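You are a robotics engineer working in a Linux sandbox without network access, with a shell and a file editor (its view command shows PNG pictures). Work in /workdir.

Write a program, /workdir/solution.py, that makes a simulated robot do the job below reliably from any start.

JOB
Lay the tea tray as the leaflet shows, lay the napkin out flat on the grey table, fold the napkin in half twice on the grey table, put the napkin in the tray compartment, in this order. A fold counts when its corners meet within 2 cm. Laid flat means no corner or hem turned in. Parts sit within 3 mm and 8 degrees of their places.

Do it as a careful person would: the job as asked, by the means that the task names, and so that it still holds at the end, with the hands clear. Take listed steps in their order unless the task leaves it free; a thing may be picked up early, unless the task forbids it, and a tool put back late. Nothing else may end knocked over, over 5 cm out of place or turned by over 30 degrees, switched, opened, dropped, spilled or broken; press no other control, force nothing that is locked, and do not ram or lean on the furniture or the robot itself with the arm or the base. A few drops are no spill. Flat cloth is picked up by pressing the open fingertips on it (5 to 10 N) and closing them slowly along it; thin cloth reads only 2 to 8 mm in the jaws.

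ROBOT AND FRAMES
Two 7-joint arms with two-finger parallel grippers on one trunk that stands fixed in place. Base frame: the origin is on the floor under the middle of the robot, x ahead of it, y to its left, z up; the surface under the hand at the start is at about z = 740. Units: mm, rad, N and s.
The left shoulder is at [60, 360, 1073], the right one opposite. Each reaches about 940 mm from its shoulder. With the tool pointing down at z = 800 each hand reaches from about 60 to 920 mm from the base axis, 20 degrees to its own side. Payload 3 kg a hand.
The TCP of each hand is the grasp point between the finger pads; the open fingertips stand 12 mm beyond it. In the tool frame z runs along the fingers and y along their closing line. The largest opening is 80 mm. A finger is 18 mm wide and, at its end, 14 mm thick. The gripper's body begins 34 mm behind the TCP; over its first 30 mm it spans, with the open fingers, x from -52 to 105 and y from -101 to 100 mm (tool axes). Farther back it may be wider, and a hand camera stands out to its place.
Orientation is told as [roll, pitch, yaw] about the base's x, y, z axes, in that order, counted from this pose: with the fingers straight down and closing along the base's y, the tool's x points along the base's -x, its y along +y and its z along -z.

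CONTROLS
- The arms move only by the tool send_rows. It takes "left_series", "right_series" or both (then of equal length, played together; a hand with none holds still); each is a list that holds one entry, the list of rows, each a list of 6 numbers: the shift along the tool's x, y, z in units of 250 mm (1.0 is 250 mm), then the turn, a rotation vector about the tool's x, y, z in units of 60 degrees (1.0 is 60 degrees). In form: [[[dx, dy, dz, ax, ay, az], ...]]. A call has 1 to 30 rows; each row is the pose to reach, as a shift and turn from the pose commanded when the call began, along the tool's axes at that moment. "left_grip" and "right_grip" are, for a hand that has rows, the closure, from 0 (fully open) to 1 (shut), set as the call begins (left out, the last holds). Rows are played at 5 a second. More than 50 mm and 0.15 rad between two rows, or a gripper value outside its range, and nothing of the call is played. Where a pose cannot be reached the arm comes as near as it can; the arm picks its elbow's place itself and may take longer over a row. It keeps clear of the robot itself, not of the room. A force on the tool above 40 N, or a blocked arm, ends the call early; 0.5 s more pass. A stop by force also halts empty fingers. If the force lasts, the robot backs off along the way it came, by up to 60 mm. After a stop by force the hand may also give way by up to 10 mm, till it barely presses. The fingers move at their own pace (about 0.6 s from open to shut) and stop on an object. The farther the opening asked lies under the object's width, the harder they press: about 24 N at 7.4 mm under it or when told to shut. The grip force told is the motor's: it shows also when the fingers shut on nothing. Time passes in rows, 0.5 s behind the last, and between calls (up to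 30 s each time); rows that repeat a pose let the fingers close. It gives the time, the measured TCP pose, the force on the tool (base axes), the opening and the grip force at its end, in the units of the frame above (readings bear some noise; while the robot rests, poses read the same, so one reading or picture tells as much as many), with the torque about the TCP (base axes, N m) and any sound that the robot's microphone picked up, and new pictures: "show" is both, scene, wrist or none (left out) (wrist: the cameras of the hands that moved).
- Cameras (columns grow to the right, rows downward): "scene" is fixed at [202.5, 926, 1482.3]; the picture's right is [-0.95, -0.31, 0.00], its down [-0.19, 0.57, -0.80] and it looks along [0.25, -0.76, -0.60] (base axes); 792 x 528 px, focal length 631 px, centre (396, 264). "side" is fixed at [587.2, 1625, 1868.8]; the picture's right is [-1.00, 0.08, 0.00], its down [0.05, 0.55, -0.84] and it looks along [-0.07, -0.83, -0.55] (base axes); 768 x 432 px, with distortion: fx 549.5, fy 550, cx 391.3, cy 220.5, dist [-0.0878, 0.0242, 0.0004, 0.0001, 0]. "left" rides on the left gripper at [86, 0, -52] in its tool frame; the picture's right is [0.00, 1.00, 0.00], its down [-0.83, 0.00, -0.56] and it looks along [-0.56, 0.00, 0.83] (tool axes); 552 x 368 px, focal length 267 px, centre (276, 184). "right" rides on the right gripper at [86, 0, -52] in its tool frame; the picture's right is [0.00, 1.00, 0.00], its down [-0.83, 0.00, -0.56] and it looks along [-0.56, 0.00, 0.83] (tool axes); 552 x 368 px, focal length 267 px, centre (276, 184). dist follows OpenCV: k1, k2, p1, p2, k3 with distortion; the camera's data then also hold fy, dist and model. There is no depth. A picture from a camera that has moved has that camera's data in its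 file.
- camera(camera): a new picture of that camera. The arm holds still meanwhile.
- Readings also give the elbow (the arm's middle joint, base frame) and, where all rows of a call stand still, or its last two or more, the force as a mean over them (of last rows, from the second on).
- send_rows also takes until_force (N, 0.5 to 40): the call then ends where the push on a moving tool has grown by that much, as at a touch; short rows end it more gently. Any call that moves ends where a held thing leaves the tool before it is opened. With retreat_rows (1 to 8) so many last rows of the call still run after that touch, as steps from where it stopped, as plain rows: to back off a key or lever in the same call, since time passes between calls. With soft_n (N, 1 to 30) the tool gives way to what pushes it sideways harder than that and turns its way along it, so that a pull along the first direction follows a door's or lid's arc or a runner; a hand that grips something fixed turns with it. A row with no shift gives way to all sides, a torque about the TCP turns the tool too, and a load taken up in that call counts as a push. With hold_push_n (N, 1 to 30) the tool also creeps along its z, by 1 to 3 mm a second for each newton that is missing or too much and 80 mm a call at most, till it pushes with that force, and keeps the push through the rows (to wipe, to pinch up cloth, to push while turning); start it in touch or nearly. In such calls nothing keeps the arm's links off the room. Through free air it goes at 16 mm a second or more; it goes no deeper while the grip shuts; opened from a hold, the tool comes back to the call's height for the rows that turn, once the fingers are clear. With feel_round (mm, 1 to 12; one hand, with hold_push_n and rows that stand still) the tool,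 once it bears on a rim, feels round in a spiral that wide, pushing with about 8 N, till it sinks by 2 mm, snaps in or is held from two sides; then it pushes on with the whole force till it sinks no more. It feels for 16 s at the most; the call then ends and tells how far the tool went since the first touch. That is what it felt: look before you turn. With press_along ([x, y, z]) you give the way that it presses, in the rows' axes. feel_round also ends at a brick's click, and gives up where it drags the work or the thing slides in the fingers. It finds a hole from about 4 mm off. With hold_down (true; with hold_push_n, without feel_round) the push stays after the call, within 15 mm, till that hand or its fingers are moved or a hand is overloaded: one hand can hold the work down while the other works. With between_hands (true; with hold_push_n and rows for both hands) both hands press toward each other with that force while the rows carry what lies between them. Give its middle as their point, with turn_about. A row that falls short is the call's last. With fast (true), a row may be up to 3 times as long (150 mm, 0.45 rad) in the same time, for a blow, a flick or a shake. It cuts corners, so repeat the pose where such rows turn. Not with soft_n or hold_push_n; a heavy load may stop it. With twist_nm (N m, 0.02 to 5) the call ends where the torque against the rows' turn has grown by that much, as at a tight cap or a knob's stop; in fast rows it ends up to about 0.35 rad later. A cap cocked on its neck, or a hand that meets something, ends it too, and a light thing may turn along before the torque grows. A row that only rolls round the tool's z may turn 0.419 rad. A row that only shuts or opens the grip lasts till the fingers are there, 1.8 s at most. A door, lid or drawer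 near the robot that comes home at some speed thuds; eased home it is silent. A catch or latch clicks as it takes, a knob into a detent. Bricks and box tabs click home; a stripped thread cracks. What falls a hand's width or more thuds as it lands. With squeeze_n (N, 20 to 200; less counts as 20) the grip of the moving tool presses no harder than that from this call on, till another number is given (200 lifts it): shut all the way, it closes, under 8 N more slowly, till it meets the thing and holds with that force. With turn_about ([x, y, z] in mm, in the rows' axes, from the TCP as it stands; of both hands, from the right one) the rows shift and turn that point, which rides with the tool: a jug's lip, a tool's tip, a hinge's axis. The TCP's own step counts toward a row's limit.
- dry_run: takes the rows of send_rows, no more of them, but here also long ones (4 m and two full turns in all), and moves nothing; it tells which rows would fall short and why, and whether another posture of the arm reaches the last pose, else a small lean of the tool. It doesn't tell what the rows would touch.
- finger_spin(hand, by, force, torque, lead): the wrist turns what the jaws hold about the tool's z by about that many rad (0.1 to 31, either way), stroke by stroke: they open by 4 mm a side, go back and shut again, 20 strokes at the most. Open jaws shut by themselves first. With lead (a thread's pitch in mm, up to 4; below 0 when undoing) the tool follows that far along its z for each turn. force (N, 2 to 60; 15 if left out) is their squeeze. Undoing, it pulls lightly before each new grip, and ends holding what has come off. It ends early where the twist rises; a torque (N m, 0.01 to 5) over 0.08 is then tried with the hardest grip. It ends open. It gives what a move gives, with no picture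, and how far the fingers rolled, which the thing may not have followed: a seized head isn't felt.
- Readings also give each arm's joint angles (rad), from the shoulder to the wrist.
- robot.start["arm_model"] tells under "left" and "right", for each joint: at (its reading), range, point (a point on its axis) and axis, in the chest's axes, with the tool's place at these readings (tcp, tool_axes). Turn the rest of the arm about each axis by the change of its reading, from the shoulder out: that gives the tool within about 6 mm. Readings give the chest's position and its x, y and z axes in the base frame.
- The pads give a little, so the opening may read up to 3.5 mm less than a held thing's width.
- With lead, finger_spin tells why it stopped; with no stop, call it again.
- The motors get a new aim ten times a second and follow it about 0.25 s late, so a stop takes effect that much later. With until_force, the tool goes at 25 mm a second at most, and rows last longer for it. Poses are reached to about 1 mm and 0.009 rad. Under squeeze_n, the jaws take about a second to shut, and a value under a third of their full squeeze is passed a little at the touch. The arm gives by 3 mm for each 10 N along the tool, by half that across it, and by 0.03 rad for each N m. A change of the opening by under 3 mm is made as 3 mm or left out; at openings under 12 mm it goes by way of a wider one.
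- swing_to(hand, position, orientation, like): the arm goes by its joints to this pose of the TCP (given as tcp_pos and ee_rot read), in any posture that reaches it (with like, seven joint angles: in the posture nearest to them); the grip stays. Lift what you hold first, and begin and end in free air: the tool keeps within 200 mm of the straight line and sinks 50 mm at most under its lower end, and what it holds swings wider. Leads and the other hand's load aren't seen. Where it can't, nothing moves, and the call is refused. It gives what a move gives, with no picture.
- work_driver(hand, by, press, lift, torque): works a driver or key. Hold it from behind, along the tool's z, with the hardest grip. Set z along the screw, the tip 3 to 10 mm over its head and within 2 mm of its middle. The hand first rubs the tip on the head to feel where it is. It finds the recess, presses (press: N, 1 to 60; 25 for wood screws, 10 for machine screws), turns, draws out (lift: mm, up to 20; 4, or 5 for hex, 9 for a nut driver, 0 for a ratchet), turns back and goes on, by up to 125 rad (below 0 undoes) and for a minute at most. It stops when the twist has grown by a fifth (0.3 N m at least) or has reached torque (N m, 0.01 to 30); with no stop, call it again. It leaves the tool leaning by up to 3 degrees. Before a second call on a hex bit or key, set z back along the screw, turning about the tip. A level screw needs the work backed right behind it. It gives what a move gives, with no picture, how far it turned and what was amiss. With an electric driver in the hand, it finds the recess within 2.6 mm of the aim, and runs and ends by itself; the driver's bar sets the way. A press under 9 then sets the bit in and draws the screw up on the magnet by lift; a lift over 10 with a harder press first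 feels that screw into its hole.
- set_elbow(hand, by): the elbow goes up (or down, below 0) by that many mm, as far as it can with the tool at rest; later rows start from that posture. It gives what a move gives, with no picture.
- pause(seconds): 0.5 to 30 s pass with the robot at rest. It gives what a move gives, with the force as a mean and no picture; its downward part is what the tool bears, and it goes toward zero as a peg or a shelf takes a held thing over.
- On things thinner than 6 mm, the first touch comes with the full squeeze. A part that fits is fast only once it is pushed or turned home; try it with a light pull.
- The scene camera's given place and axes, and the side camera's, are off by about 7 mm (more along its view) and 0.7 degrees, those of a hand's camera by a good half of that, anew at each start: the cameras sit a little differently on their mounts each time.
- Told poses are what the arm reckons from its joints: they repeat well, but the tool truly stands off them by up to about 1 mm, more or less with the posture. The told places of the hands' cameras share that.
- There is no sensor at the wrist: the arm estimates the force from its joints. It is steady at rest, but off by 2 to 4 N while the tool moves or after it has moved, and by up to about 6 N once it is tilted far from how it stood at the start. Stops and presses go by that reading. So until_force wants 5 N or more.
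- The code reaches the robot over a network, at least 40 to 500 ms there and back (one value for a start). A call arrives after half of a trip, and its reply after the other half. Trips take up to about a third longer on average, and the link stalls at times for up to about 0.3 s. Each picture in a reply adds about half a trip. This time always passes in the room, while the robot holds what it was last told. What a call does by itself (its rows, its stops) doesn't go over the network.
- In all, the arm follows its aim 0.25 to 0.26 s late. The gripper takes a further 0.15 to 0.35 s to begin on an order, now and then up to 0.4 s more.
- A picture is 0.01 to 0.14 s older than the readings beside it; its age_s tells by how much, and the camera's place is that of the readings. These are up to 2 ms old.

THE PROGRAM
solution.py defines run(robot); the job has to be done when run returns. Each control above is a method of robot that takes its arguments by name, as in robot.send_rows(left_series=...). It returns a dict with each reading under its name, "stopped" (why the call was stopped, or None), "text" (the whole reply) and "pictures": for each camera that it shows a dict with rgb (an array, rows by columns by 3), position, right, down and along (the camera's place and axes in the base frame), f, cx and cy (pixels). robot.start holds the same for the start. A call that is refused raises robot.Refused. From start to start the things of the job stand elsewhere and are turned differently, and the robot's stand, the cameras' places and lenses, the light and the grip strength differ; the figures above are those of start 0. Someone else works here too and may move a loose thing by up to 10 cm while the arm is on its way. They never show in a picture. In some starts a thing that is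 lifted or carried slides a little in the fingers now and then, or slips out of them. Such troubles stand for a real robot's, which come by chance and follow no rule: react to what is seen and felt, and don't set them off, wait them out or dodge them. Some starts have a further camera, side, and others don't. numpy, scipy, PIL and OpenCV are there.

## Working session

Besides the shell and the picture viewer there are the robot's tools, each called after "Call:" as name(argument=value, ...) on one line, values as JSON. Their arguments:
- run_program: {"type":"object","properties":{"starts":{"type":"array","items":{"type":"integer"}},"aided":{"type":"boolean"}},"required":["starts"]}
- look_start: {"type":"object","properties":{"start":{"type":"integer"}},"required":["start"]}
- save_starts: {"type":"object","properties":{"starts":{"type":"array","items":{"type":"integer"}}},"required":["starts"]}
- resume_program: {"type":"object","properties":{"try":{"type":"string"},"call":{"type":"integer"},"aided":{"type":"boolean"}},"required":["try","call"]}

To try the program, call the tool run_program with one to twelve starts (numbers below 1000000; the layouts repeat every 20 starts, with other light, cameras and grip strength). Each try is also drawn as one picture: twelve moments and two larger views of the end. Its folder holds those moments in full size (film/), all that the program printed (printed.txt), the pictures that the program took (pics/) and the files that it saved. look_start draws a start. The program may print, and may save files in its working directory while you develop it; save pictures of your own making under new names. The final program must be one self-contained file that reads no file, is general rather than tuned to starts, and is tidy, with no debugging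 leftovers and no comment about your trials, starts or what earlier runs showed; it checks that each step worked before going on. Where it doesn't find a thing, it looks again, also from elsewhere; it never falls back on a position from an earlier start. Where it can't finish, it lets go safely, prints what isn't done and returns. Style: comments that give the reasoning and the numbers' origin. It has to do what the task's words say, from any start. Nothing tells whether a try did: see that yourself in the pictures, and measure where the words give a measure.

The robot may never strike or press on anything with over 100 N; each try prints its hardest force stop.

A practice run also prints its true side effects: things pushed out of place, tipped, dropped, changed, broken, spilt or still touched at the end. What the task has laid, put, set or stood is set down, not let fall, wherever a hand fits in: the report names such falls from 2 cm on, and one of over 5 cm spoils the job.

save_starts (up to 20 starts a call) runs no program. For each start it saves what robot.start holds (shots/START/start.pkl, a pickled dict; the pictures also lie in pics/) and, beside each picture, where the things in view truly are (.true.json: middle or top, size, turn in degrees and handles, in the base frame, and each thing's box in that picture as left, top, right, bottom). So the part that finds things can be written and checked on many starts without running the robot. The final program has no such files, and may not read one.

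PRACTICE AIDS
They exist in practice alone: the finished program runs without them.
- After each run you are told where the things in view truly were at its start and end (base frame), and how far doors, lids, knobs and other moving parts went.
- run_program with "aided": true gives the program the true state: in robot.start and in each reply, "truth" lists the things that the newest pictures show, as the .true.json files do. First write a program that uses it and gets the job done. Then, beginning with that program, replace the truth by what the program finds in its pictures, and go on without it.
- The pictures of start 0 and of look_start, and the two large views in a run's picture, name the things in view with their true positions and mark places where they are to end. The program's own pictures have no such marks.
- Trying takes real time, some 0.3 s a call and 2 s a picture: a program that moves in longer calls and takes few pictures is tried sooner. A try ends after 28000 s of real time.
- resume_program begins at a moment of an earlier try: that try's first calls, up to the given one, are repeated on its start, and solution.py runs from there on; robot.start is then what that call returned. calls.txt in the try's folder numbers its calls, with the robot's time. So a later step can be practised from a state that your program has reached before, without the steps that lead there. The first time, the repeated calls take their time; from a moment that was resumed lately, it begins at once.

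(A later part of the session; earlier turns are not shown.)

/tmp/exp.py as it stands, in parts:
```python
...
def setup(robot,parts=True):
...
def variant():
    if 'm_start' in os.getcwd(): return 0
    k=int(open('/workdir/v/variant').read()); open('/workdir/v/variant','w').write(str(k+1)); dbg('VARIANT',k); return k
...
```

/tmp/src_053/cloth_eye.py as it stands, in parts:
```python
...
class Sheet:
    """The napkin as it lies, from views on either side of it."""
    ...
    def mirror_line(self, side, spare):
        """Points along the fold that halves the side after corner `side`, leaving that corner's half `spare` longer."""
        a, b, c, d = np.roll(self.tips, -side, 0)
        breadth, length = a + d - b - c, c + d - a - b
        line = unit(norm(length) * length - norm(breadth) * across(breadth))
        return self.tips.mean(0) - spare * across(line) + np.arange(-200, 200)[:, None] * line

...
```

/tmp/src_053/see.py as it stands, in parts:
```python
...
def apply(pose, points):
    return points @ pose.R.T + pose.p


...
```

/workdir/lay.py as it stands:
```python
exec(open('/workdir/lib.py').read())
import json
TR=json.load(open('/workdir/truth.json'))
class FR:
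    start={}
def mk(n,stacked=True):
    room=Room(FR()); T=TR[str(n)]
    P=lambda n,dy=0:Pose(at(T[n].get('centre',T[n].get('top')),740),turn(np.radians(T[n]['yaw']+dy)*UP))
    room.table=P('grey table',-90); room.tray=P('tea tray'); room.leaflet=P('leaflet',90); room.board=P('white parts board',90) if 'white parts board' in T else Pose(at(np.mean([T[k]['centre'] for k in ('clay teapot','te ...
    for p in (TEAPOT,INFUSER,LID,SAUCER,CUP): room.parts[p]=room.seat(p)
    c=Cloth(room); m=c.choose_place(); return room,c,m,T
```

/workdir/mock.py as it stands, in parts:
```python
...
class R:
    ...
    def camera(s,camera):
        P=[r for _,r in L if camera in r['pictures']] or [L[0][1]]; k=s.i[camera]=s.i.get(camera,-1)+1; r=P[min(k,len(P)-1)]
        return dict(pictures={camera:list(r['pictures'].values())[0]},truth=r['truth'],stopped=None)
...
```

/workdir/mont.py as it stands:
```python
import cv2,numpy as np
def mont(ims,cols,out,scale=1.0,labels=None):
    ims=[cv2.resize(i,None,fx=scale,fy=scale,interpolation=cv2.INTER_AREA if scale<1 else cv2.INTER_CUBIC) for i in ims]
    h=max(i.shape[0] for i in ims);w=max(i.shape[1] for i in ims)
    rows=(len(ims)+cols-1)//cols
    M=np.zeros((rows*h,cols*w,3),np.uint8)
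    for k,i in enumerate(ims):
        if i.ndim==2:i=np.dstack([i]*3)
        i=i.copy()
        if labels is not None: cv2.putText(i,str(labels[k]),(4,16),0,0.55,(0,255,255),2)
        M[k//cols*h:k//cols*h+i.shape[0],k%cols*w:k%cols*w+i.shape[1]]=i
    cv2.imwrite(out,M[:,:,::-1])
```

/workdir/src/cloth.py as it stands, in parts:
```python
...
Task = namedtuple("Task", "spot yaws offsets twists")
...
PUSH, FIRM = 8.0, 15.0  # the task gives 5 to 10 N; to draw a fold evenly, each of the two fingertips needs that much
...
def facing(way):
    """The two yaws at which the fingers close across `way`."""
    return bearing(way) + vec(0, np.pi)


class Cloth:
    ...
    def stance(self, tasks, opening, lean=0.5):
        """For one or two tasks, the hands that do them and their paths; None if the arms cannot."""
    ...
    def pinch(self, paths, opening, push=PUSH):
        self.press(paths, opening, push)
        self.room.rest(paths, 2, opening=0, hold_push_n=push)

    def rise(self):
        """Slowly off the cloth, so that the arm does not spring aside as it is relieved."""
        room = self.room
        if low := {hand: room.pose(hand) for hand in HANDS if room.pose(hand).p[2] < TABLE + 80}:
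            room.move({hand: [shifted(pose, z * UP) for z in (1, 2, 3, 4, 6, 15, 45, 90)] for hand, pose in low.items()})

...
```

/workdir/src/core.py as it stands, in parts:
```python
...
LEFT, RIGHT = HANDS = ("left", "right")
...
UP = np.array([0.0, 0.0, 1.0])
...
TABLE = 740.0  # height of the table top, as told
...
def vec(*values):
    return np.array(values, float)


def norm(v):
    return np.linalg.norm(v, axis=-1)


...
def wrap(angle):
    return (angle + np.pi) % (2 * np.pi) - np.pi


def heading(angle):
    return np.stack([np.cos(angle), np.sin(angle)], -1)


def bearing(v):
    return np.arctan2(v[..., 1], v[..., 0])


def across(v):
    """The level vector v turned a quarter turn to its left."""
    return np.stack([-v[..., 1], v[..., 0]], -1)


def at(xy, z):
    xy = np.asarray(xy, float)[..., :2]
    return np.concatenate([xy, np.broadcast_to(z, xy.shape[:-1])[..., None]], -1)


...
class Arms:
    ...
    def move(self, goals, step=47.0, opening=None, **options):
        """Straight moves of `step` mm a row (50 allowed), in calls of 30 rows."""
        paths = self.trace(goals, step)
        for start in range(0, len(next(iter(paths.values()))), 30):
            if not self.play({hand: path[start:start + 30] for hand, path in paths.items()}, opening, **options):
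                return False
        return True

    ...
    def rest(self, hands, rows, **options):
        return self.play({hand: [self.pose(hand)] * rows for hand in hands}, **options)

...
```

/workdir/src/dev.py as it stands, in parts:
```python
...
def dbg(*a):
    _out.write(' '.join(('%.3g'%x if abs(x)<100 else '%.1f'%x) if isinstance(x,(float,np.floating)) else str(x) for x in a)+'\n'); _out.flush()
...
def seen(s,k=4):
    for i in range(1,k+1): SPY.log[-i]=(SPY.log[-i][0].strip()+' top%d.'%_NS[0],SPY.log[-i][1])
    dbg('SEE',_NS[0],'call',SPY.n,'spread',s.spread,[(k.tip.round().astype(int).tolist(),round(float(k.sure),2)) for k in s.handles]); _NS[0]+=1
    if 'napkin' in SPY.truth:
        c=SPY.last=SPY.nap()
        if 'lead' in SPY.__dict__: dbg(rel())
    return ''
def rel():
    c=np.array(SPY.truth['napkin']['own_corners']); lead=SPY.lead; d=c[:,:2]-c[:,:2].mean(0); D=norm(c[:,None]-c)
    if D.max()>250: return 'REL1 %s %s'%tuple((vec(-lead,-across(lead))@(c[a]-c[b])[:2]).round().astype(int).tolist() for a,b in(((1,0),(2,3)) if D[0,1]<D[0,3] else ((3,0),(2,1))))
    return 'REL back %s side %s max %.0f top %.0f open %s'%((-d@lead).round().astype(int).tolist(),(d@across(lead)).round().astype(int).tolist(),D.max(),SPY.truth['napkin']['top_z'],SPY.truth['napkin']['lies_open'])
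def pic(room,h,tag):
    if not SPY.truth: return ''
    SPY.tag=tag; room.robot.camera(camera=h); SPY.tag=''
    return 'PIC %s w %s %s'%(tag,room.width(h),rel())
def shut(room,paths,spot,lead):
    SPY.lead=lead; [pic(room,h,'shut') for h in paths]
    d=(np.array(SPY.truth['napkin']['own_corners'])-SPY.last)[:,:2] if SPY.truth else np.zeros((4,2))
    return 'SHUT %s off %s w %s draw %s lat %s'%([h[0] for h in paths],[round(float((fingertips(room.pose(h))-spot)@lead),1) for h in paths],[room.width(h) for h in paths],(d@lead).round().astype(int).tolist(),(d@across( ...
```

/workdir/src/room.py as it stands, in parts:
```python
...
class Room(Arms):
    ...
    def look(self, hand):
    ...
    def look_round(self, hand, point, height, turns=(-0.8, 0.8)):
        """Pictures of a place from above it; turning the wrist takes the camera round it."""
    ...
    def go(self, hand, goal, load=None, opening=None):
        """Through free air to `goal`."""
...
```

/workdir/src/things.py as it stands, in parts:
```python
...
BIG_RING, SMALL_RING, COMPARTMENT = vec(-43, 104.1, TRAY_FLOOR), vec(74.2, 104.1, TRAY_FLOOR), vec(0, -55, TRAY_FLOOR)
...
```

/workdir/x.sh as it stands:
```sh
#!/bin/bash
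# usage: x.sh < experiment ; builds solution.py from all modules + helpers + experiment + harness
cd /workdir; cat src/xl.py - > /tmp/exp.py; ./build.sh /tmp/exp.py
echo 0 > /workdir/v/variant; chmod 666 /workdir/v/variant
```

```bash
cd /workdir; cat src/cloth_eye.py src/dev.py src/xl.py; cat /tmp/e1.py; cat bad.sh lg.sh mock.py
```

```text
# ---------------------------------------------------------------- seeing the napkin

NAPKIN, PITCH = 315.0, 52.5  # length of its sides, and the distance between its pale stripes
Flaw = namedtuple("Flaw", "hem width spot outward")
DIAGONALS = vec([1, 1], [-1, 1], [-1, -1], [1, -1])  # far left, near left, near right, far right
Corner = namedtuple("Corner", "tip inward sure")


def line_through(points):
    """A point and the direction of the best line through these points, and how far they stray from it."""
    middle = points.mean(0)
    _, spread, axes = np.linalg.svd(points - middle, full_matrices=False)
    return middle, axes[0] * np.sign(axes[0] @ (points[-1] - points[0])), spread[1] / np.sqrt(len(points))


class Sheet:
    """The napkin as it lies, from views on either side of it."""

    def __init__(self, views, middle, ground=TABLE):
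        self.level = ground + 1
        self.chart = chart = Chart(middle, vec(330, 380), 1.0)
        yellow = [chart.lay(view, view.colour("yellow"), self.level) for view in views]
        # What stands up shows at a different place in each view, so only what all of them show is under the cloth.
        mask = grown(grown(mean_seen(np.where(np.isnan(yellow), np.nan, np.greater(yellow, 0.5))) > 0.9, 7), -7)
        contours = cv2.findContours(mask.astype(np.uint8), cv2.RETR_EXTERNAL, cv2.CHAIN_APPROX_NONE)[0]
        if max(map(cv2.contourArea, contours), default=0) < 0.05 * NAPKIN ** 2:  # a heap covers a quarter
            raise Failed("the napkin is not to be seen")
        contour = max(contours, key=cv2.contourArea)
        self.mask = cv2.drawContours(np.zeros(mask.shape, np.uint8), [contour], 0, 1, -1) > 0
        ring = ndimage.gaussian_filter1d(contour[:, 0, ::-1] * chart.cell + chart.origin, 1.5, axis=0, mode="wrap")
        walked = np.cumsum(norm(ring - np.roll(ring, 1, 0)))
        self.outline = np.column_stack([np.interp(np.arange(1, walked[-1]), walked, column) for column in ring.T])  # anticlockwise, 1 mm apart
        self.spread = self.mask.sum() * (chart.cell / NAPKIN) ** 2
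        self.middle = chart.points[self.mask].mean(0)
        self.views = views = [view for view in views if view.shows(at(self.middle, self.level))] or views
        self.plain = [np.nanpercentile(chart.lay(view, view.saturation, self.level)[self.mask], 60) for view in views]
        self.depth = ndimage.distance_transform_edt(self.mask)
        self.handles = self.find_handles()
        self.tips = vec(*(corner.tip for corner in self.handles))
        self.skew = norm(self.tips[0] - self.tips[2]) - norm(self.tips[1] - self.tips[3])

    def paleness(self, points, outward):
        """0 on plain yellow, 0.5 on a stripe and 1 on the table, in the two views taken farthest `outward`."""
        points = at(points, self.level)
        order = sorted(zip(self.views, self.plain), key=lambda pair: (
            pair[0].shows(points).mean() > 0.9, pair[0].camera.p[:2] @ outward), reverse=True)
        return np.array([np.clip(1 - sample(view.saturation, view.project(points)) / plain, 0, 1) for view, plain in order[:2]])

    def corner_at(self, index):
        """The corner that the outline makes here, and how sure it is that this is one of the napkin's own.

        Those are square and plain, and along their hems the first stripe comes after a whole pitch.
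        """
        tip = self.outline[index]
        ahead, back = (line_through(self.outline.take(index + way * np.arange(3, 18), 0, mode="wrap"))[1] for way in (1, -1))
        angle = (bearing(back) - bearing(ahead)) % (2 * np.pi)
        inward, striped, plain = heading(bearing(ahead) + angle / 2), [], []
        for way in (1, -1):
            start, along, stray = line_through(self.outline.take(index + way * np.arange(8, 48), 0, mode="wrap"))
            within, start = way * across(along), start + along * ((tip - start) @ along)
            hem = self.paleness(start + np.arange(9, 60)[:, None, None] * along + vec(9, 11, 13)[:, None] * within, -within).mean(-1).min(0)
            striped.append(np.clip((hem[36:].max() - hem[:29].max()) / 0.3, -1, 1) * np.clip(2.5 - stray, 0, 1))
            cell = self.paleness(start + box(range(9, 30, 2), range(9, 20, 2)) @ vec(along, within), -along - within)
            plain.append(np.clip(1.5 - cell.max(1).min() / 0.25, 0, 1))
        sure = np.max(np.multiply(striped, plain) * np.minimum(1 + np.flip(striped), 1)) * np.clip((2.35 - angle) / 0.45, 0, 1)
        return Corner(tip, inward, max(sure, 0.6 * np.clip((1.45 - angle) / 0.3, 0, 1)))

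    def corners(self):
        """Where the outline turns most sharply, anticlockwise."""
        ahead, back = (bearing(np.roll(self.outline, -14 * way, 0) - self.outline) for way in (1, -1))
        angles = (back - ahead) % (2 * np.pi)
        sharpest = angles == ndimage.minimum_filter1d(angles, 25, mode="wrap")
        return [self.corner_at(index) for index in np.flatnonzero(sharpest & (angles < 2.95))]

    def find_handles(self):
        """Four corners to spread it by, in the order of DIAGONALS: those that span most, by preference its own."""
        corners = self.corners()
        tips, _, sure = map(np.array, zip(*corners))
        fours = np.array(list(itertools.combinations(range(len(corners)), 4)))
        a, b, c, d = tips[fours.T]
        four = fours[np.argmax(np.sum(across(c - a) * (d - b), 1) * np.prod(1 + 0.6 * sure[fours], 1))]
        four = max((np.roll(four, k) for k in range(4)), key=lambda order: np.sum(tips[order] * DIAGONALS))
        return [corners[k] for k in four]

    def foothold(self, point, depth=12):
        """The nearest spot that is at least `depth` within the outline."""
        spots = self.chart.points[self.depth > depth]
        return spots[norm(spots - point).argmin()]

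    def mirror_line(self, side, spare):
        """Points along the fold that halves the side after corner `side`, leaving that corner's half `spare` longer."""
        a, b, c, d = np.roll(self.tips, -side, 0)
        breadth, length = a + d - b - c, c + d - a - b
        line = unit(norm(length) * length - norm(breadth) * across(breadth))
        return self.tips.mean(0) - spare * across(line) + np.arange(-200, 200)[:, None] * line

    def flaws(self):
        """Places on the outline where cloth is missing: between the hem and its first stripe, or from the width."""
        depths = np.arange(-40, 400)
        for a, b, c, d in (np.roll(self.tips, -side, 0) for side in range(4)):
            steps = np.arange(4, max(norm(b - a) - 3, 5), 3)
            shares = steps[:, None] / norm(b - a)
            ways = unit((1 - shares) * (d - a) + shares * (c - b))
            strip = (a + shares * (b - a))[:, None] + depths[:, None] * ways[:, None]
            cloth = self.chart.read(self.mask, strip) > 0.5
            pale = ndimage.uniform_filter(self.paleness(strip[:, :180], -ways.mean(0)).mean(0), (7, 3), mode="nearest")
            edges = np.minimum(cloth.argmax(1), 110)
            hems = PITCH - 15 - vec(*(profile[edge + 15:edge + 64].argmax() for profile, edge in zip(pale, edges)))
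            hems -= np.clip(np.percentile(hems, 30), -3, 3)  # the pattern is 2.5 mm off the napkin's middle
            widths = (NAPKIN - len(depths) + edges + cloth[:, ::-1].argmax(1)) * (np.minimum(steps, steps[::-1]) > 30)
            yield from (Flaw(hem, width, points[edge], -way)
                        for hem, width, points, edge, way in zip(hems, widths, strip, edges, ways) if hem > 7 or width > 9)

# ---- dev harness
import pickle as _pk, time as _tm, traceback as _tb
np.set_printoptions(suppress=True,precision=1,linewidth=220)
_out=open('out.txt','w')
def dbg(*a):
    _out.write(' '.join(('%.3g'%x if abs(x)<100 else '%.1f'%x) if isinstance(x,(float,np.floating)) else str(x) for x in a)+'\n'); _out.flush()
class Spy:
    def __init__(s,robot):
        s._r=robot; s.Refused=robot.Refused; s.log=[]; s.n=0; s.tag=''; s.truth={}
        s.start=robot.start
        if 'left_tcp_pos' not in s.start: s.start=robot.pause(seconds=0.5); s.n+=1
        s.state=s.start; s._t(s.start); s.t0=_tm.time(); s.tl=_tm.process_time()
    def _t(s,r):
        for t in r.get('truth') or []: s.truth[t['name']]=t
    def __getattr__(s,name):
        f=getattr(s._r,name)
        def g(**k):
            cpu=_tm.process_time()-s.tl
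            try: r=f(**k)
            except s.Refused as e:
                s.n+=1; dbg('  #%d'%s.n,name,'REFUSED',str(e)[:300]); s.tl=_tm.process_time(); raise
            s.n+=1; s._t(r)
            if 'clock' in r: s.state={a:b for a,b in r.items() if a not in('pictures','truth','text')}
            txt=''
            if 'clock' in r:
                for h in HANDS:
                    if h+'_series' in k or k.get('hand')==h or name=='pause':
                        txt+=' %s%s%s w%.1f F%s'%(h[0].upper(),np.round(r[h+'_tcp_pos'],1).tolist(),np.round(r[h+'_ee_rot'],2).tolist(),r[h+'_width'],r.get(h+'_mean force',r[h+'_force']))
                txt=txt.replace(', ',',')+' t%.1f'%r['clock']
            ex={a:b for a,b in k.items() if 'series' not in a and a not in('position','orientation')}
            bad={a:b for a,b in r.items() if 'reach' in a or 'short' in a or 'sound' in a or 'heard' in a or 'micro' in a}
            dbg('  #%d'%s.n,name,ex or '',txt,r['stopped'] or '',bad or '','rt%.0f'%(_tm.time()-s.t0),'cpu%.1f'%cpu if cpu>.5 else '')
            for c,p in (r.get('pictures') or {}).items():
                s.log.append(('#%d %s'%(s.n,s.tag),{'pictures':{c:p},'state':s.state,'truth':r.get('truth')}))
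            s.tl=_tm.process_time()
            return r
        return g
    def nap(s):
        t=s.truth['napkin']; c=np.array(t['own_corners'])
        dbg('NAP',c.astype(int).tolist(),t['lies_open'],t['top_z'],norm(c-np.roll(c,-1,0)),{k:v for k,v in t.items() if k not in('name','centre','corners','own_corners','lies_open','top_z','box')} or ''); return c
_run=run
def run(robot):
    global SPY
    SPY=Spy(robot)
    try: _run(SPY)
    except Exception:
        dbg(_tb.format_exc()); print(_tb.format_exc()[-80:])
    finally: _pk.dump(SPY.log,open('log.pkl','wb'))
_NAMES={'teapot':'clay teapot','infuser':'tea infuser','lid':'teapot lid','saucer':'cup saucer','cup':'tea cup','tray':'tea tray','board':'white parts board','table':'grey table','leaflet':'leaflet'}
def off(thing,pose):
    if pose is None: return 'none'
    n=thing if isinstance(thing,str) else thing.name; t=SPY.truth.get(_NAMES[n])
    c=pose.p if isinstance(thing,str) else apply(pose,thing.middle)
    y=np.degrees(bearing(pose.R[:,0])); tl=np.degrees(tilt_of(pose))
    if not t: return '@%s y%.0f t%.0f'%(c,y,tl)
    e=c-vec(*t.get('centre',t.get('top')))
    return '@%s err%s'%(c.round().astype(int),e[:2] if isinstance(thing,str) else e)+(' y%.1f/%.0f'%(y,t['yaw']) if n in('teapot','tray','leaflet') else '')+('' if isinstance(thing,str) else ' t%.1f/%.0f'%(tl,t['tilt']))

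import os as _os
START=int(_os.getcwd().split('start')[-1]) if 'start' in _os.getcwd() else 0
VARIANT=START//20%2
_NS=[0]
def seen(s,k=4):
    for i in range(1,k+1): SPY.log[-i]=(SPY.log[-i][0].strip()+' top%d.'%_NS[0],SPY.log[-i][1])
    dbg('SEE',_NS[0],'call',SPY.n,'spread',s.spread,[(k.tip.round().astype(int).tolist(),round(float(k.sure),2)) for k in s.handles]); _NS[0]+=1
    if 'napkin' in SPY.truth:
        c=SPY.last=SPY.nap()
        if 'lead' in SPY.__dict__: dbg(rel())
    return ''
def rel():
    c=np.array(SPY.truth['napkin']['own_corners']); lead=SPY.lead; d=c[:,:2]-c[:,:2].mean(0); D=norm(c[:,None]-c)
    if D.max()>250: return 'REL1 %s %s'%tuple((vec(-lead,-across(lead))@(c[a]-c[b])[:2]).round().astype(int).tolist() for a,b in(((1,0),(2,3)) if D[0,1]<D[0,3] else ((3,0),(2,1))))
    return 'REL back %s side %s max %.0f top %.0f open %s'%((-d@lead).round().astype(int).tolist(),(d@across(lead)).round().astype(int).tolist(),D.max(),SPY.truth['napkin']['top_z'],SPY.truth['napkin']['lies_open'])
def pic(room,h,tag):
    if not SPY.truth: return ''
    SPY.tag=tag; room.robot.camera(camera=h); SPY.tag=''
    return 'PIC %s w %s %s'%(tag,room.width(h),rel())
def shut(room,paths,spot,lead):
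    SPY.lead=lead; [pic(room,h,'shut') for h in paths]
    d=(np.array(SPY.truth['napkin']['own_corners'])-SPY.last)[:,:2] if SPY.truth else np.zeros((4,2))
    return 'SHUT %s off %s w %s draw %s lat %s'%([h[0] for h in paths],[round(float((fingertips(room.pose(h))-spot)@lead),1) for h in paths],[room.width(h) for h in paths],(d@lead).round().astype(int).tolist(),(d@across(lead)).round().astype(int).tolist())

import os,re,glob,json
START=int(os.getcwd().split('start')[-1]) if 'start' in os.getcwd() else 0
def setup(robot,parts=True):
    room=Room(robot)
    for f in sorted(glob.glob('/workdir/runs/*_start%d/out.txt'%START)):
        for l in open(f):
            if l.startswith('MOUNT'): room.mount[l.split()[1]]=vec(*re.search(r'\[(.*?)\]',l).group(1).split())/[1,1,1,57,57,57]
    if len(room.mount)<2: room.mount={}; room.survey()
    else:
        for h in HANDS: dbg('MOUNT',h,room.mount[h]*[1,1,1,57,57,57])
    T=json.load(open('/workdir/truth.json'))[str(START%20)]
    P=lambda n,dy=0:Pose(at(T[n].get('centre',T[n].get('top')),740),turn(np.radians(T[n]['yaw']+dy)*UP))
    room.table=P('grey table',-90); room.tray=P('tea tray'); room.leaflet=P('leaflet',90)
    if 'white parts board' in T: room.board=P('white parts board',90)
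    if parts:
        for p in SEATS:
            if parts==2: room.parts[p]=room.seat(p)
            elif _NAMES[p.name] in T: room.parts[p]=shifted(P(_NAMES[p.name]),8*UP)
    room.napkin=vec(T['napkin']['centre']); c=Cloth(room)
    c.choose_place()
    return room,c
def home(room):
    for h in HANDS: room.swing(h,LOOKOUT[h])
def variant():
    if 'm_start' in os.getcwd(): return 0
    k=int(open('/workdir/v/variant').read()); open('/workdir/v/variant','w').write(str(k+1)); dbg('VARIANT',k); return k
def run(robot):
    room,c=setup(robot,False); v=variant()
    sheet=c.look(); oc=SPY.last[:,:2].mean(0)
    line=sheet.mirror_line(2,0); lead=across(line[1]-line[0]); lead*=np.sign(lead@(oc-sheet.middle)); SPY.lead=lead; dbg(rel())
    side=across(lead)*np.sign(across(lead)@(oc-sheet.middle))
    inset=[80,20,45][v]
    spot=oc-60*lead-inset*side
    way=unit(140*lead+(80-inset)*side)
    goal=apply(room.tray,COMPARTMENT)-at(sheet.middle,TABLE)
    for twist in sorted(wrap(bearing(room.tray.R[:,0])-bearing(lead))+np.arange(-2,3)*np.pi,key=abs):
        Rz=turn(twist*UP); end=goal+(Rz-np.eye(3))@at(spot-sheet.middle,0)
        landing=[end+Rz@at(a*way,h) for a,h in((-150,135),(-90,90),(-30,50),(0,8))]
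        offsets=vec(0*UP,20*UP,230*UP,at(landing[0],230),*landing)
        if paths:=c.stance([Task(spot,facing(across(lead)),offsets,twist*(np.arange(len(offsets))>2))],80): break
    [(h,p)]=paths.items()
    c.pinch(paths,80,FIRM); dbg(shut(room,paths,spot,lead))
    room.move({h:p[1]},step=15); room.move({h:p[2]},step=20); dbg(pic(room,h,'hang')); SPY.tag='hang'; robot.camera(camera='scene'); SPY.tag=''
    room.move({h:p[3:]},step=20); SPY.lead=heading(bearing(lead)+twist); dbg(pic(room,h,'down'))
    c.smooth({h:shifted(p[-1],-8*UP)},80); dbg(pic(room,h,'open')); c.rise()
    middle=apply(room.tray,COMPARTMENT)
    sheet=Sheet(room.look_round(RIGHT,middle,200),middle[:2],middle[2]); dbg(seen(sheet,2))
#!/bin/bash
for d in runs/$1_start*; do grep -E "passed its|blocked|reach|FAILED|Error|Failed|REFUSED" $d/out.txt | sed "s/'like': \[[^]]*\]//; s/the force on the tool passed.*/40N/; s/approached as far as the arm can//; s/^/${d#*start}:/" | cut -c1-${2:-230}; done
#!/bin/bash
# lg.sh RUN_startN [grep pattern]
grep -v '^  #\|   spot' /workdir/runs/$1/out.txt | sed 's/array//g; s/np.float64//g; s/  */ /g; s/\(\.[0-9][0-9]\)[0-9]*/\1/g; s/\[ /[/g' | grep -E "${2:-.}" | cut -c1-${3:-190}
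# mock.py RUN_N : smoke test of solution.py with an ideal fake robot that replays the logged pictures
import sys,os,pickle,numpy as np,time
from scipy.spatial.transform import Rotation as Ro
run,n=sys.argv[1].split('_'); L=pickle.load(open(f'/workdir/runs/{run}_start{n}/log.pkl','rb'))
skip=int(sys.argv[2]) if len(sys.argv)>2 else 0
L=[l for l in L if int(l[0].split()[0][1:])>=skip]
os.makedirs('/tmp/m_start'+n,exist_ok=True); os.chdir('/tmp/m_start'+n)
D=np.diag([-1.,1,-1])
class R:
    class Refused(Exception): pass
    def __init__(s):
        s.st=dict(L[0][1]['state']); s.st={k:v for k,v in s.st.items() if 'reach' not in k}; s.st['stopped']=None; s.start=dict(s.st,truth=L[0][1]['truth']); s.i={}; s.n=0
    def out(s):
        s.n+=1
        if s.n>1500: raise SystemExit('too many calls')
        return dict(s.st,text='')
    def camera(s,camera):
        P=[r for _,r in L if camera in r['pictures']] or [L[0][1]]; k=s.i[camera]=s.i.get(camera,-1)+1; r=P[min(k,len(P)-1)]
        return dict(pictures={camera:list(r['pictures'].values())[0]},truth=r['truth'],stopped=None)
    def swing_to(s,hand,position,orientation,like=None):
        s.st[hand+'_tcp_pos']=position; s.st[hand+'_ee_rot']=orientation; return s.out()
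    def pause(s,seconds): return s.out()
    def send_rows(s,**k):
        for h in('left','right'):
            if h+'_series' in k:
                rows=np.array(k[h+'_series'][0]); assert 1<=len(rows)<=30,len(rows)
                assert np.linalg.norm(np.diff(np.vstack([np.zeros(6),rows])[:,:3],axis=0),axis=1).max()*250<=50*(3 if k.get('fast') else 1)
                M=Ro.from_euler('xyz',s.st[h+'_ee_rot']).as_matrix()@D
                s.st[h+'_tcp_pos']=(s.st[h+'_tcp_pos']+M@rows[-1,:3]*250).tolist()
                s.st[h+'_ee_rot']=Ro.from_matrix(M@Ro.from_rotvec(rows[-1,3:]*np.pi/3).as_matrix()@D).as_euler('xyz').tolist()
                if h+'_grip' in k: s.st[h+'_width']=max(80*(1-k[h+'_grip']),2)
                s.st[h+'_force']=[0,0,k.get('hold_push_n',0)]
        return s.out()
g={}; exec(compile(open('/workdir/solution.py').read(),'/workdir/solution.py','exec'),g); t=time.time(); r=R(); g['run'](r)
o=open('out.txt').read() if os.path.exists('out.txt') else ''; print('calls',r.n,'time %.0f'%(time.time()-t),o[o.index('Traceback'):][-900:] if 'Traceback' in o else 'ok')
```

```bash
cd /workdir; cat /tmp/t10.py; cat shown.py crop.py
```

```text
exec(open('/workdir/rp.py').read())
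def pair(room,mid,ang,z,pitches,half=67,opening=80,rolls=(0,)):
    d=heading(ang); obs=room.obstacles('napkin'); best=(-99,None)
    opts={}
    for h in HANDS:
        o=[]
        for yaw,p,r in itertools.product(facing(d),pitches,rolls):
            pose=shifted(touching(mid+SIDE[h]*half*d,yaw,p*heading(yaw)+r*across(d)),z*UP)
            if min(comfort(h,pose),comfort(h,shifted(pose,140*UP)))>0 and clearance(pose,opening,obs)>6: o.append((p,pose))
        opts[h]=o
    for (a,A),(b,B) in itertools.product(*opts.values()):
        best=max(best,(arm_gap({LEFT:A,RIGHT:B},opening),(a,b)),key=first)
    return best[0]
if __name__=='__main__':
  for n in range(20):
    room,c,m,T=mk(n); room.napkin=np.zeros((0,3))
    if m<20: c.choose_place(False)
    C=apply(room.tray,COMPARTMENT)[:2]
    f=[int(pair(room,c.place,np.radians(a),0,(0,-.13,-.28))) for a in range(0,181,30)]
    l=[]
    for k in range(4):
        lead=heading(bearing(room.tray.R[:,0])+k*np.pi/2); a=bearing(across(lead))%np.pi
        l.append((int(np.degrees(a)),int(max(pair(room,C+60*lead,aa,16,(0,-.28,.3,.6,.9),opening=30) for aa in (a,a+np.pi)))))
    print(n,c.place.astype(int),f,'comp',C.astype(int),int(norm(C-SHOULDER[LEFT][:2])),l)
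# shown.py COLS SCALE RUN_startN:call,call ...  -> v/a.jpg   (pictures by call number)
import sys,pickle
from mont import *
ims=[];lab=[]
for a in sys.argv[3:]:
    run,calls=a.split(':'); L=pickle.load(open('/workdir/runs/'+run.replace('_','_start')+'/log.pkl','rb'))
    for c in calls.split(','):
        for n,r in L:
            k=int(n.split()[0][1:])
            if c[0].isalpha():
                if not n.split(' ',1)[1].startswith(c): continue
                c0=True
            else: c0=False
            if c0 or ('-' in c and int(c.split('-')[0])<=k<=int(c.split('-')[1])) or ('-' not in c and k==int(c)):
                cam,p=list(r['pictures'].items())[0];im=p['rgb']
                im=im[::-1,::-1] if cam in('left','right') else cv2.resize(im,(552,368),interpolation=cv2.INTER_AREA)
                ims.append(np.ascontiguousarray(im));lab.append(f'{run} {cam} {n}')
mont(ims,int(sys.argv[1]),'v/a.jpg',float(sys.argv[2]),lab)
# crop.py COLS SIZE RUN_N:tags... : crops round the yellow blob -> v/a.jpg
import sys,pickle
from mont import *
ims=[];lab=[];S=int(sys.argv[2])
for a in sys.argv[3:]:
    run,calls=a.split(':'); L=pickle.load(open('/workdir/runs/'+run.replace('_','_start')+'/log.pkl','rb'))
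    for c in calls.split(','):
        c,_,sel=c.partition('@')
        m=[(n,r) for n,r in L if (c in n.split(' ',1)[1] if c[0].isalpha() else n.split()[0]=='#'+c)]
        if sel: m=[m[int(k)] for k in sel.split('+') if -len(m)<=int(k)<len(m)]
        for n,r in m:
            cam,p=list(r['pictures'].items())[0];im=np.ascontiguousarray(p['rgb'][::-1,::-1] if cam in('left','right') else p['rgb'])
            h=cv2.cvtColor(im,cv2.COLOR_RGB2HSV); k=((h[...,0]>17)&(h[...,0]<32)&(h[...,1]>120)).astype(np.uint8); k=cv2.morphologyEx(cv2.morphologyEx(k,cv2.MORPH_OPEN,np.ones((3,3))),cv2.MORPH_CLOSE,np.ones((11,11)))
            nn,_,st,_=cv2.connectedComponentsWithStats(k)
            x,y,w,hh=st[1+st[1:,4].argmax()][:4] if nn>1 else (0,0,552,368)
            s=S/(max(w,hh)*1.2); M=np.array([[s,0,S/2-s*(x+w/2)],[0,s,S/2-s*(y+hh/2)]])
            ims.append(cv2.warpAffine(im,M,(S,S),flags=cv2.INTER_CUBIC));lab.append(f'{run} {n}')
mont(ims,int(sys.argv[1]),'v/a.jpg',1.0,lab)
```

```bash
cd /workdir; cat > /tmp/e2.py <<'E'
def run(robot):
    room,c=setup(robot,False); v=variant()
    sheet=c.look(); oc=SPY.last[:,:2].mean(0)
    apex=sheet.tips[norm(sheet.tips-oc).argmax()]
    line=sheet.mirror_line(2,0); a0=bearing(line[1]-line[0])
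    lead=max(heading(a0+np.pi/4+np.arange(4)*np.pi/2),key=lambda d:d@(apex-oc)); SPY.lead=lead; dbg(rel(),'diag',norm(apex-oc),'mid',(apex-sheet.middle)@lead)
    d=[20,45,0][v%3]
    spot=sheet.middle+(112-d)*lead
    goal=apply(room.tray,COMPARTMENT)-at(spot,TABLE)
    for twist in sorted(wrap(bearing(room.tray.R[:,0])+np.pi/4-bearing(lead))+np.arange(-4,5)*np.pi/2,key=abs):
        way=heading(bearing(lead)+twist)
        landing=[goal+at((a+112-d-47+8)*way,h) for a,h in((-200,190),(-135,145),(-70,85),(-25,40),(0,6))]
        offsets=vec(0*UP,20*UP,230*UP,at(landing[0],230),*landing)
        if paths:=c.stance([Task(spot,facing(across(lead)),offsets,twist*(np.arange(len(offsets))>2))],80): break
    [(h,p)]=paths.items()
    c.pinch(paths,80,FIRM); dbg(shut(room,paths,spot,lead))
    room.move({h:p[1]},step=15); room.move({h:p[2]},step=20); dbg(pic(room,h,'hang')); SPY.tag='hang'; robot.camera(camera='scene'); SPY.tag=''
    room.move({h:p[3:]},step=20); SPY.lead=way; dbg(pic(room,h,'down'))
    room.rest(paths,2,opening=30); c.rise(); dbg(pic(room,h,'open')); c.go({},80)
    middle=apply(room.tray,COMPARTMENT)
    sheet=Sheet(room.look_round(RIGHT,middle,200),middle[:2],middle[2]); dbg(seen(sheet,2))
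E
./x.sh < /tmp/e2.py; python3 mock.py 056_4
```

```text
2005 solution.py
calls 18 time 4 ok
```

Call:
resume_program(try="046_start4", call=141, aided=true)

```text
start 4: the program ran to its end; ended at 334 s after 32 calls; force stops 0; side effects: none; picture: runs/057_start4/film.png
truly, at the start (base frame, mm): tea tray middle [487.0, -267.0, 752.0], turned -155.0 degrees; clay teapot middle [574.0, 445.0, 779.0], turned -70.0 degrees; tea infuser middle [434.0, 510.0, 773.0], turned -89.0 degrees; teapot lid middle [435.0, 426.0, 763.0], turned -89.0 degrees; cup saucer middle [319.0, 388.0, 756.0], turned 29.0 degrees; tea cup middle [351.0, 514.0, 769.0], turned -89.0 degrees; napkin middle [508.0, 66.0, 761.0], its own corners [[414.0, 42.0, 741.0], [453.0, 141.0, 741.0], [524.0, 125.0, 743.0], [541.0, -47.0, 741.0]], 28% lying open; grey table top [585.0, 58.0, 740.0], turned 90.0 degrees; tray compartment top [464.0, -217.0, 748.0], turned -155.0 degrees; leaflet middle [809.0, 93.0, 873.0], turned -90.0 degrees
truly, at the end (base frame, mm): tea tray middle [487.0, -267.0, 752.0], turned -155.0 degrees; clay teapot middle [574.0, 445.0, 779.0], turned -70.0 degrees; tea infuser middle [434.0, 510.0, 773.0], turned -89.0 degrees; teapot lid middle [435.0, 426.0, 763.0], turned -89.0 degrees; cup saucer middle [319.0, 388.0, 756.0], turned 29.0 degrees; tea cup middle [351.0, 514.0, 769.0], turned -89.0 degrees; napkin middle [467.0, -218.0, 754.0], its own corners [[564.0, -281.0, 750.0], [562.0, -268.0, 750.0], [572.0, -226.0, 749.0], [564.0, -246.0, 749.0]], 26% lying open; grey table top [585.0, 58.0, 740.0], turned 90.0 degrees; tray compartment top [464.0, -217.0, 748.0], turned -155.0 degrees; white parts board middle [449.0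, 469.0, 744.0], turned -89.0 degrees
```

Call:
resume_program(try="046_start4", call=141, aided=true)

```text
start 4: the program ran to its end; ended at 331 s after 31 calls; force stops 0; side effects: none; picture: runs/058_start4/film.png
truly, at the start (base frame, mm): tea tray middle [487.0, -267.0, 752.0], turned -155.0 degrees; clay teapot middle [574.0, 445.0, 779.0], turned -70.0 degrees; tea infuser middle [434.0, 510.0, 773.0], turned -89.0 degrees; teapot lid middle [435.0, 426.0, 763.0], turned -89.0 degrees; cup saucer middle [319.0, 388.0, 756.0], turned 29.0 degrees; tea cup middle [351.0, 514.0, 769.0], turned -89.0 degrees; napkin middle [508.0, 66.0, 761.0], its own corners [[414.0, 42.0, 741.0], [453.0, 141.0, 741.0], [524.0, 125.0, 743.0], [541.0, -47.0, 741.0]], 28% lying open; grey table top [585.0, 58.0, 740.0], turned 90.0 degrees; tray compartment top [464.0, -217.0, 748.0], turned -155.0 degrees; leaflet middle [809.0, 93.0, 873.0], turned -90.0 degrees
truly, at the end (base frame, mm): tea tray middle [487.0, -267.0, 752.0], turned -155.0 degrees; clay teapot middle [574.0, 445.0, 779.0], turned -70.0 degrees; tea infuser middle [434.0, 510.0, 773.0], turned -89.0 degrees; teapot lid middle [435.0, 426.0, 763.0], turned -89.0 degrees; cup saucer middle [319.0, 388.0, 756.0], turned 29.0 degrees; tea cup middle [351.0, 514.0, 769.0], turned -89.0 degrees; napkin middle [475.0, -212.0, 753.0], its own corners [[591.0, -232.0, 750.0], [576.0, -236.0, 750.0], [576.0, -222.0, 750.0], [568.0, -236.0, 754.0]], 25% lying open; grey table top [585.0, 58.0, 740.0], turned 90.0 degrees; tray compartment top [464.0, -217.0, 748.0], turned -155.0 degrees; white parts board middle [449.0, 469.0, 744.0], turned -89.0 degrees
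```

```bash
cd /workdir; for r in 057 058; do ./lg.sh ${r}_start4 'VARI|REL|SHUT|Err|Fail' 150; done; python3 crop.py 5 240 057_4:top0@0,shut,hang@1,open,top1@0 058_4:top0@0,shut,hang@1,open,top1@0
```

```text
VARIANT 0
REL back [5, -1, 0, -5] side [6, -1, -9, 4] max 15 top 761 open 0.26 diag 208.8 mid 102.5
SHUT ['r'] off [-0.7] w [4.0] draw [36, 35, 35, 35] lat [2, 2, 2, 1]
PIC hang w 3.6 REL back [-17, -4, 10, 11] side [17, 13, -22, -8] max 52 top 1006 open 0.08
PIC down w 3.6 REL back [7, 1, -4, -5] side [25, 13, -30, -8] max 56 top 791 open 0.24
PIC open w 29.5 REL back [7, 1, -4, -5] side [25, 13, -30, -8] max 56 top 789 open 0.26
REL back [7, 1, -4, -5] side [25, 13, -30, -8] max 56 top 789 open 0.26
VARIANT 1
REL back [5, -1, 0, -5] side [6, -1, -9, 4] max 15 top 761 open 0.26 diag 208.5 mid 102.2
SHUT ['r'] off [-0.2] w [3.2] draw [37, 36, 36, 36] lat [-2, -2, -2, -2]
PIC hang w 3.2 REL back [-3, -2, 2, 3] side [-2, 3, -8, 6] max 35 top 1016 open 0.07
PIC down w 3.2 REL back [13, 0, -5, -8] side [-4, 5, -8, 8] max 25 top 800 open 0.22
PIC open w 30.2 REL back [13, 0, -5, -8] side [-4, 5, -8, 8] max 24 top 783 open 0.25
REL back [13, 0, -5, -8] side [-4, 5, -8, 8] max 24 top 783 open 0.25
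```

View /workdir/v/a.jpg

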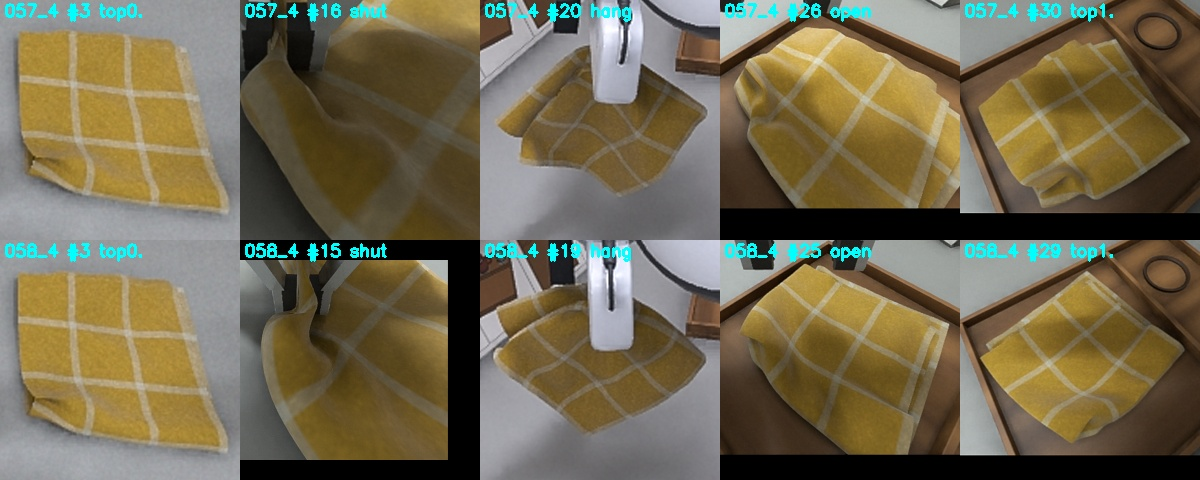

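```bash
cd /workdir; python3 -c "
import cv2,numpy as np
a=cv2.imread('start0/pics/000_side.png');b=cv2.imread('start0/pics/000_scene.png')
a=cv2.resize(a[40:400,200:680],None,fx=1.3,fy=1.3);b=cv2.resize(b,(702,468));cv2.imwrite('v/a.jpg',np.hstack([a,b]))"; cat rp.py | head -40
```

```text
exec(open('/workdir/lay.py').read())
import re
NAMES={TEAPOT:'clay teapot',INFUSER:'tea infuser',LID:'teapot lid',SAUCER:'cup saucer',CUP:'tea cup'}
PARTS={p.name:p for p in NAMES}
class Rp:
    def __init__(s,run,n):
        s.d=f'/workdir/runs/{run}_start{n}'; s.out=open(s.d+'/out.txt').read()
        s.L={int(a.split()[0][1:]):b for a,b in pickle.load(open(s.d+'/log.pkl','rb'))}
        room=s.room=Room(FR()); T=s.T=TR[str(n%20)]
        P=lambda n,dy=0:Pose(at(T[n].get('centre',T[n].get('top')),740),turn(np.radians(T[n]['yaw']+dy)*UP))
        room.table=P('grey table',-90); room.tray=P('tea tray'); room.leaflet=P('leaflet',90)
        if 'white parts board' not in T: T['white parts board']=next(t for r in s.L.values() for t in r['truth'] or [] if t['name']=='white parts board')
        room.board=P('white parts board',90)
        for l in s.out.split('\n'):
            if l.startswith('MOUNT'): room.mount[l.split()[1]]=vec(*re.search(r'\[(.*?)\]',l).group(1).split())/[1,1,1,57,57,57]
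    def view(s,k):
        (h,p),=s.L[k]['pictures'].items(); v=View(p,s.room.mount[h]).hide_fingers(s.L[k]['state'][h+'_width']); v.hide(s.room.leaflet_points()); return v
    def truth(s,k,name):
        for j in sorted(s.L,reverse=True):
            if j<=k:
                for t in s.L[j]['truth'] or []:
                    if t['name']==name: return t
    def events(s,word):
        cams=[]
        for l in s.out.split('\n'):
            if ' camera ' in l: cams.append(int(l.split()[0][1:]))
            if l.startswith(word): yield l,list(cams)
```

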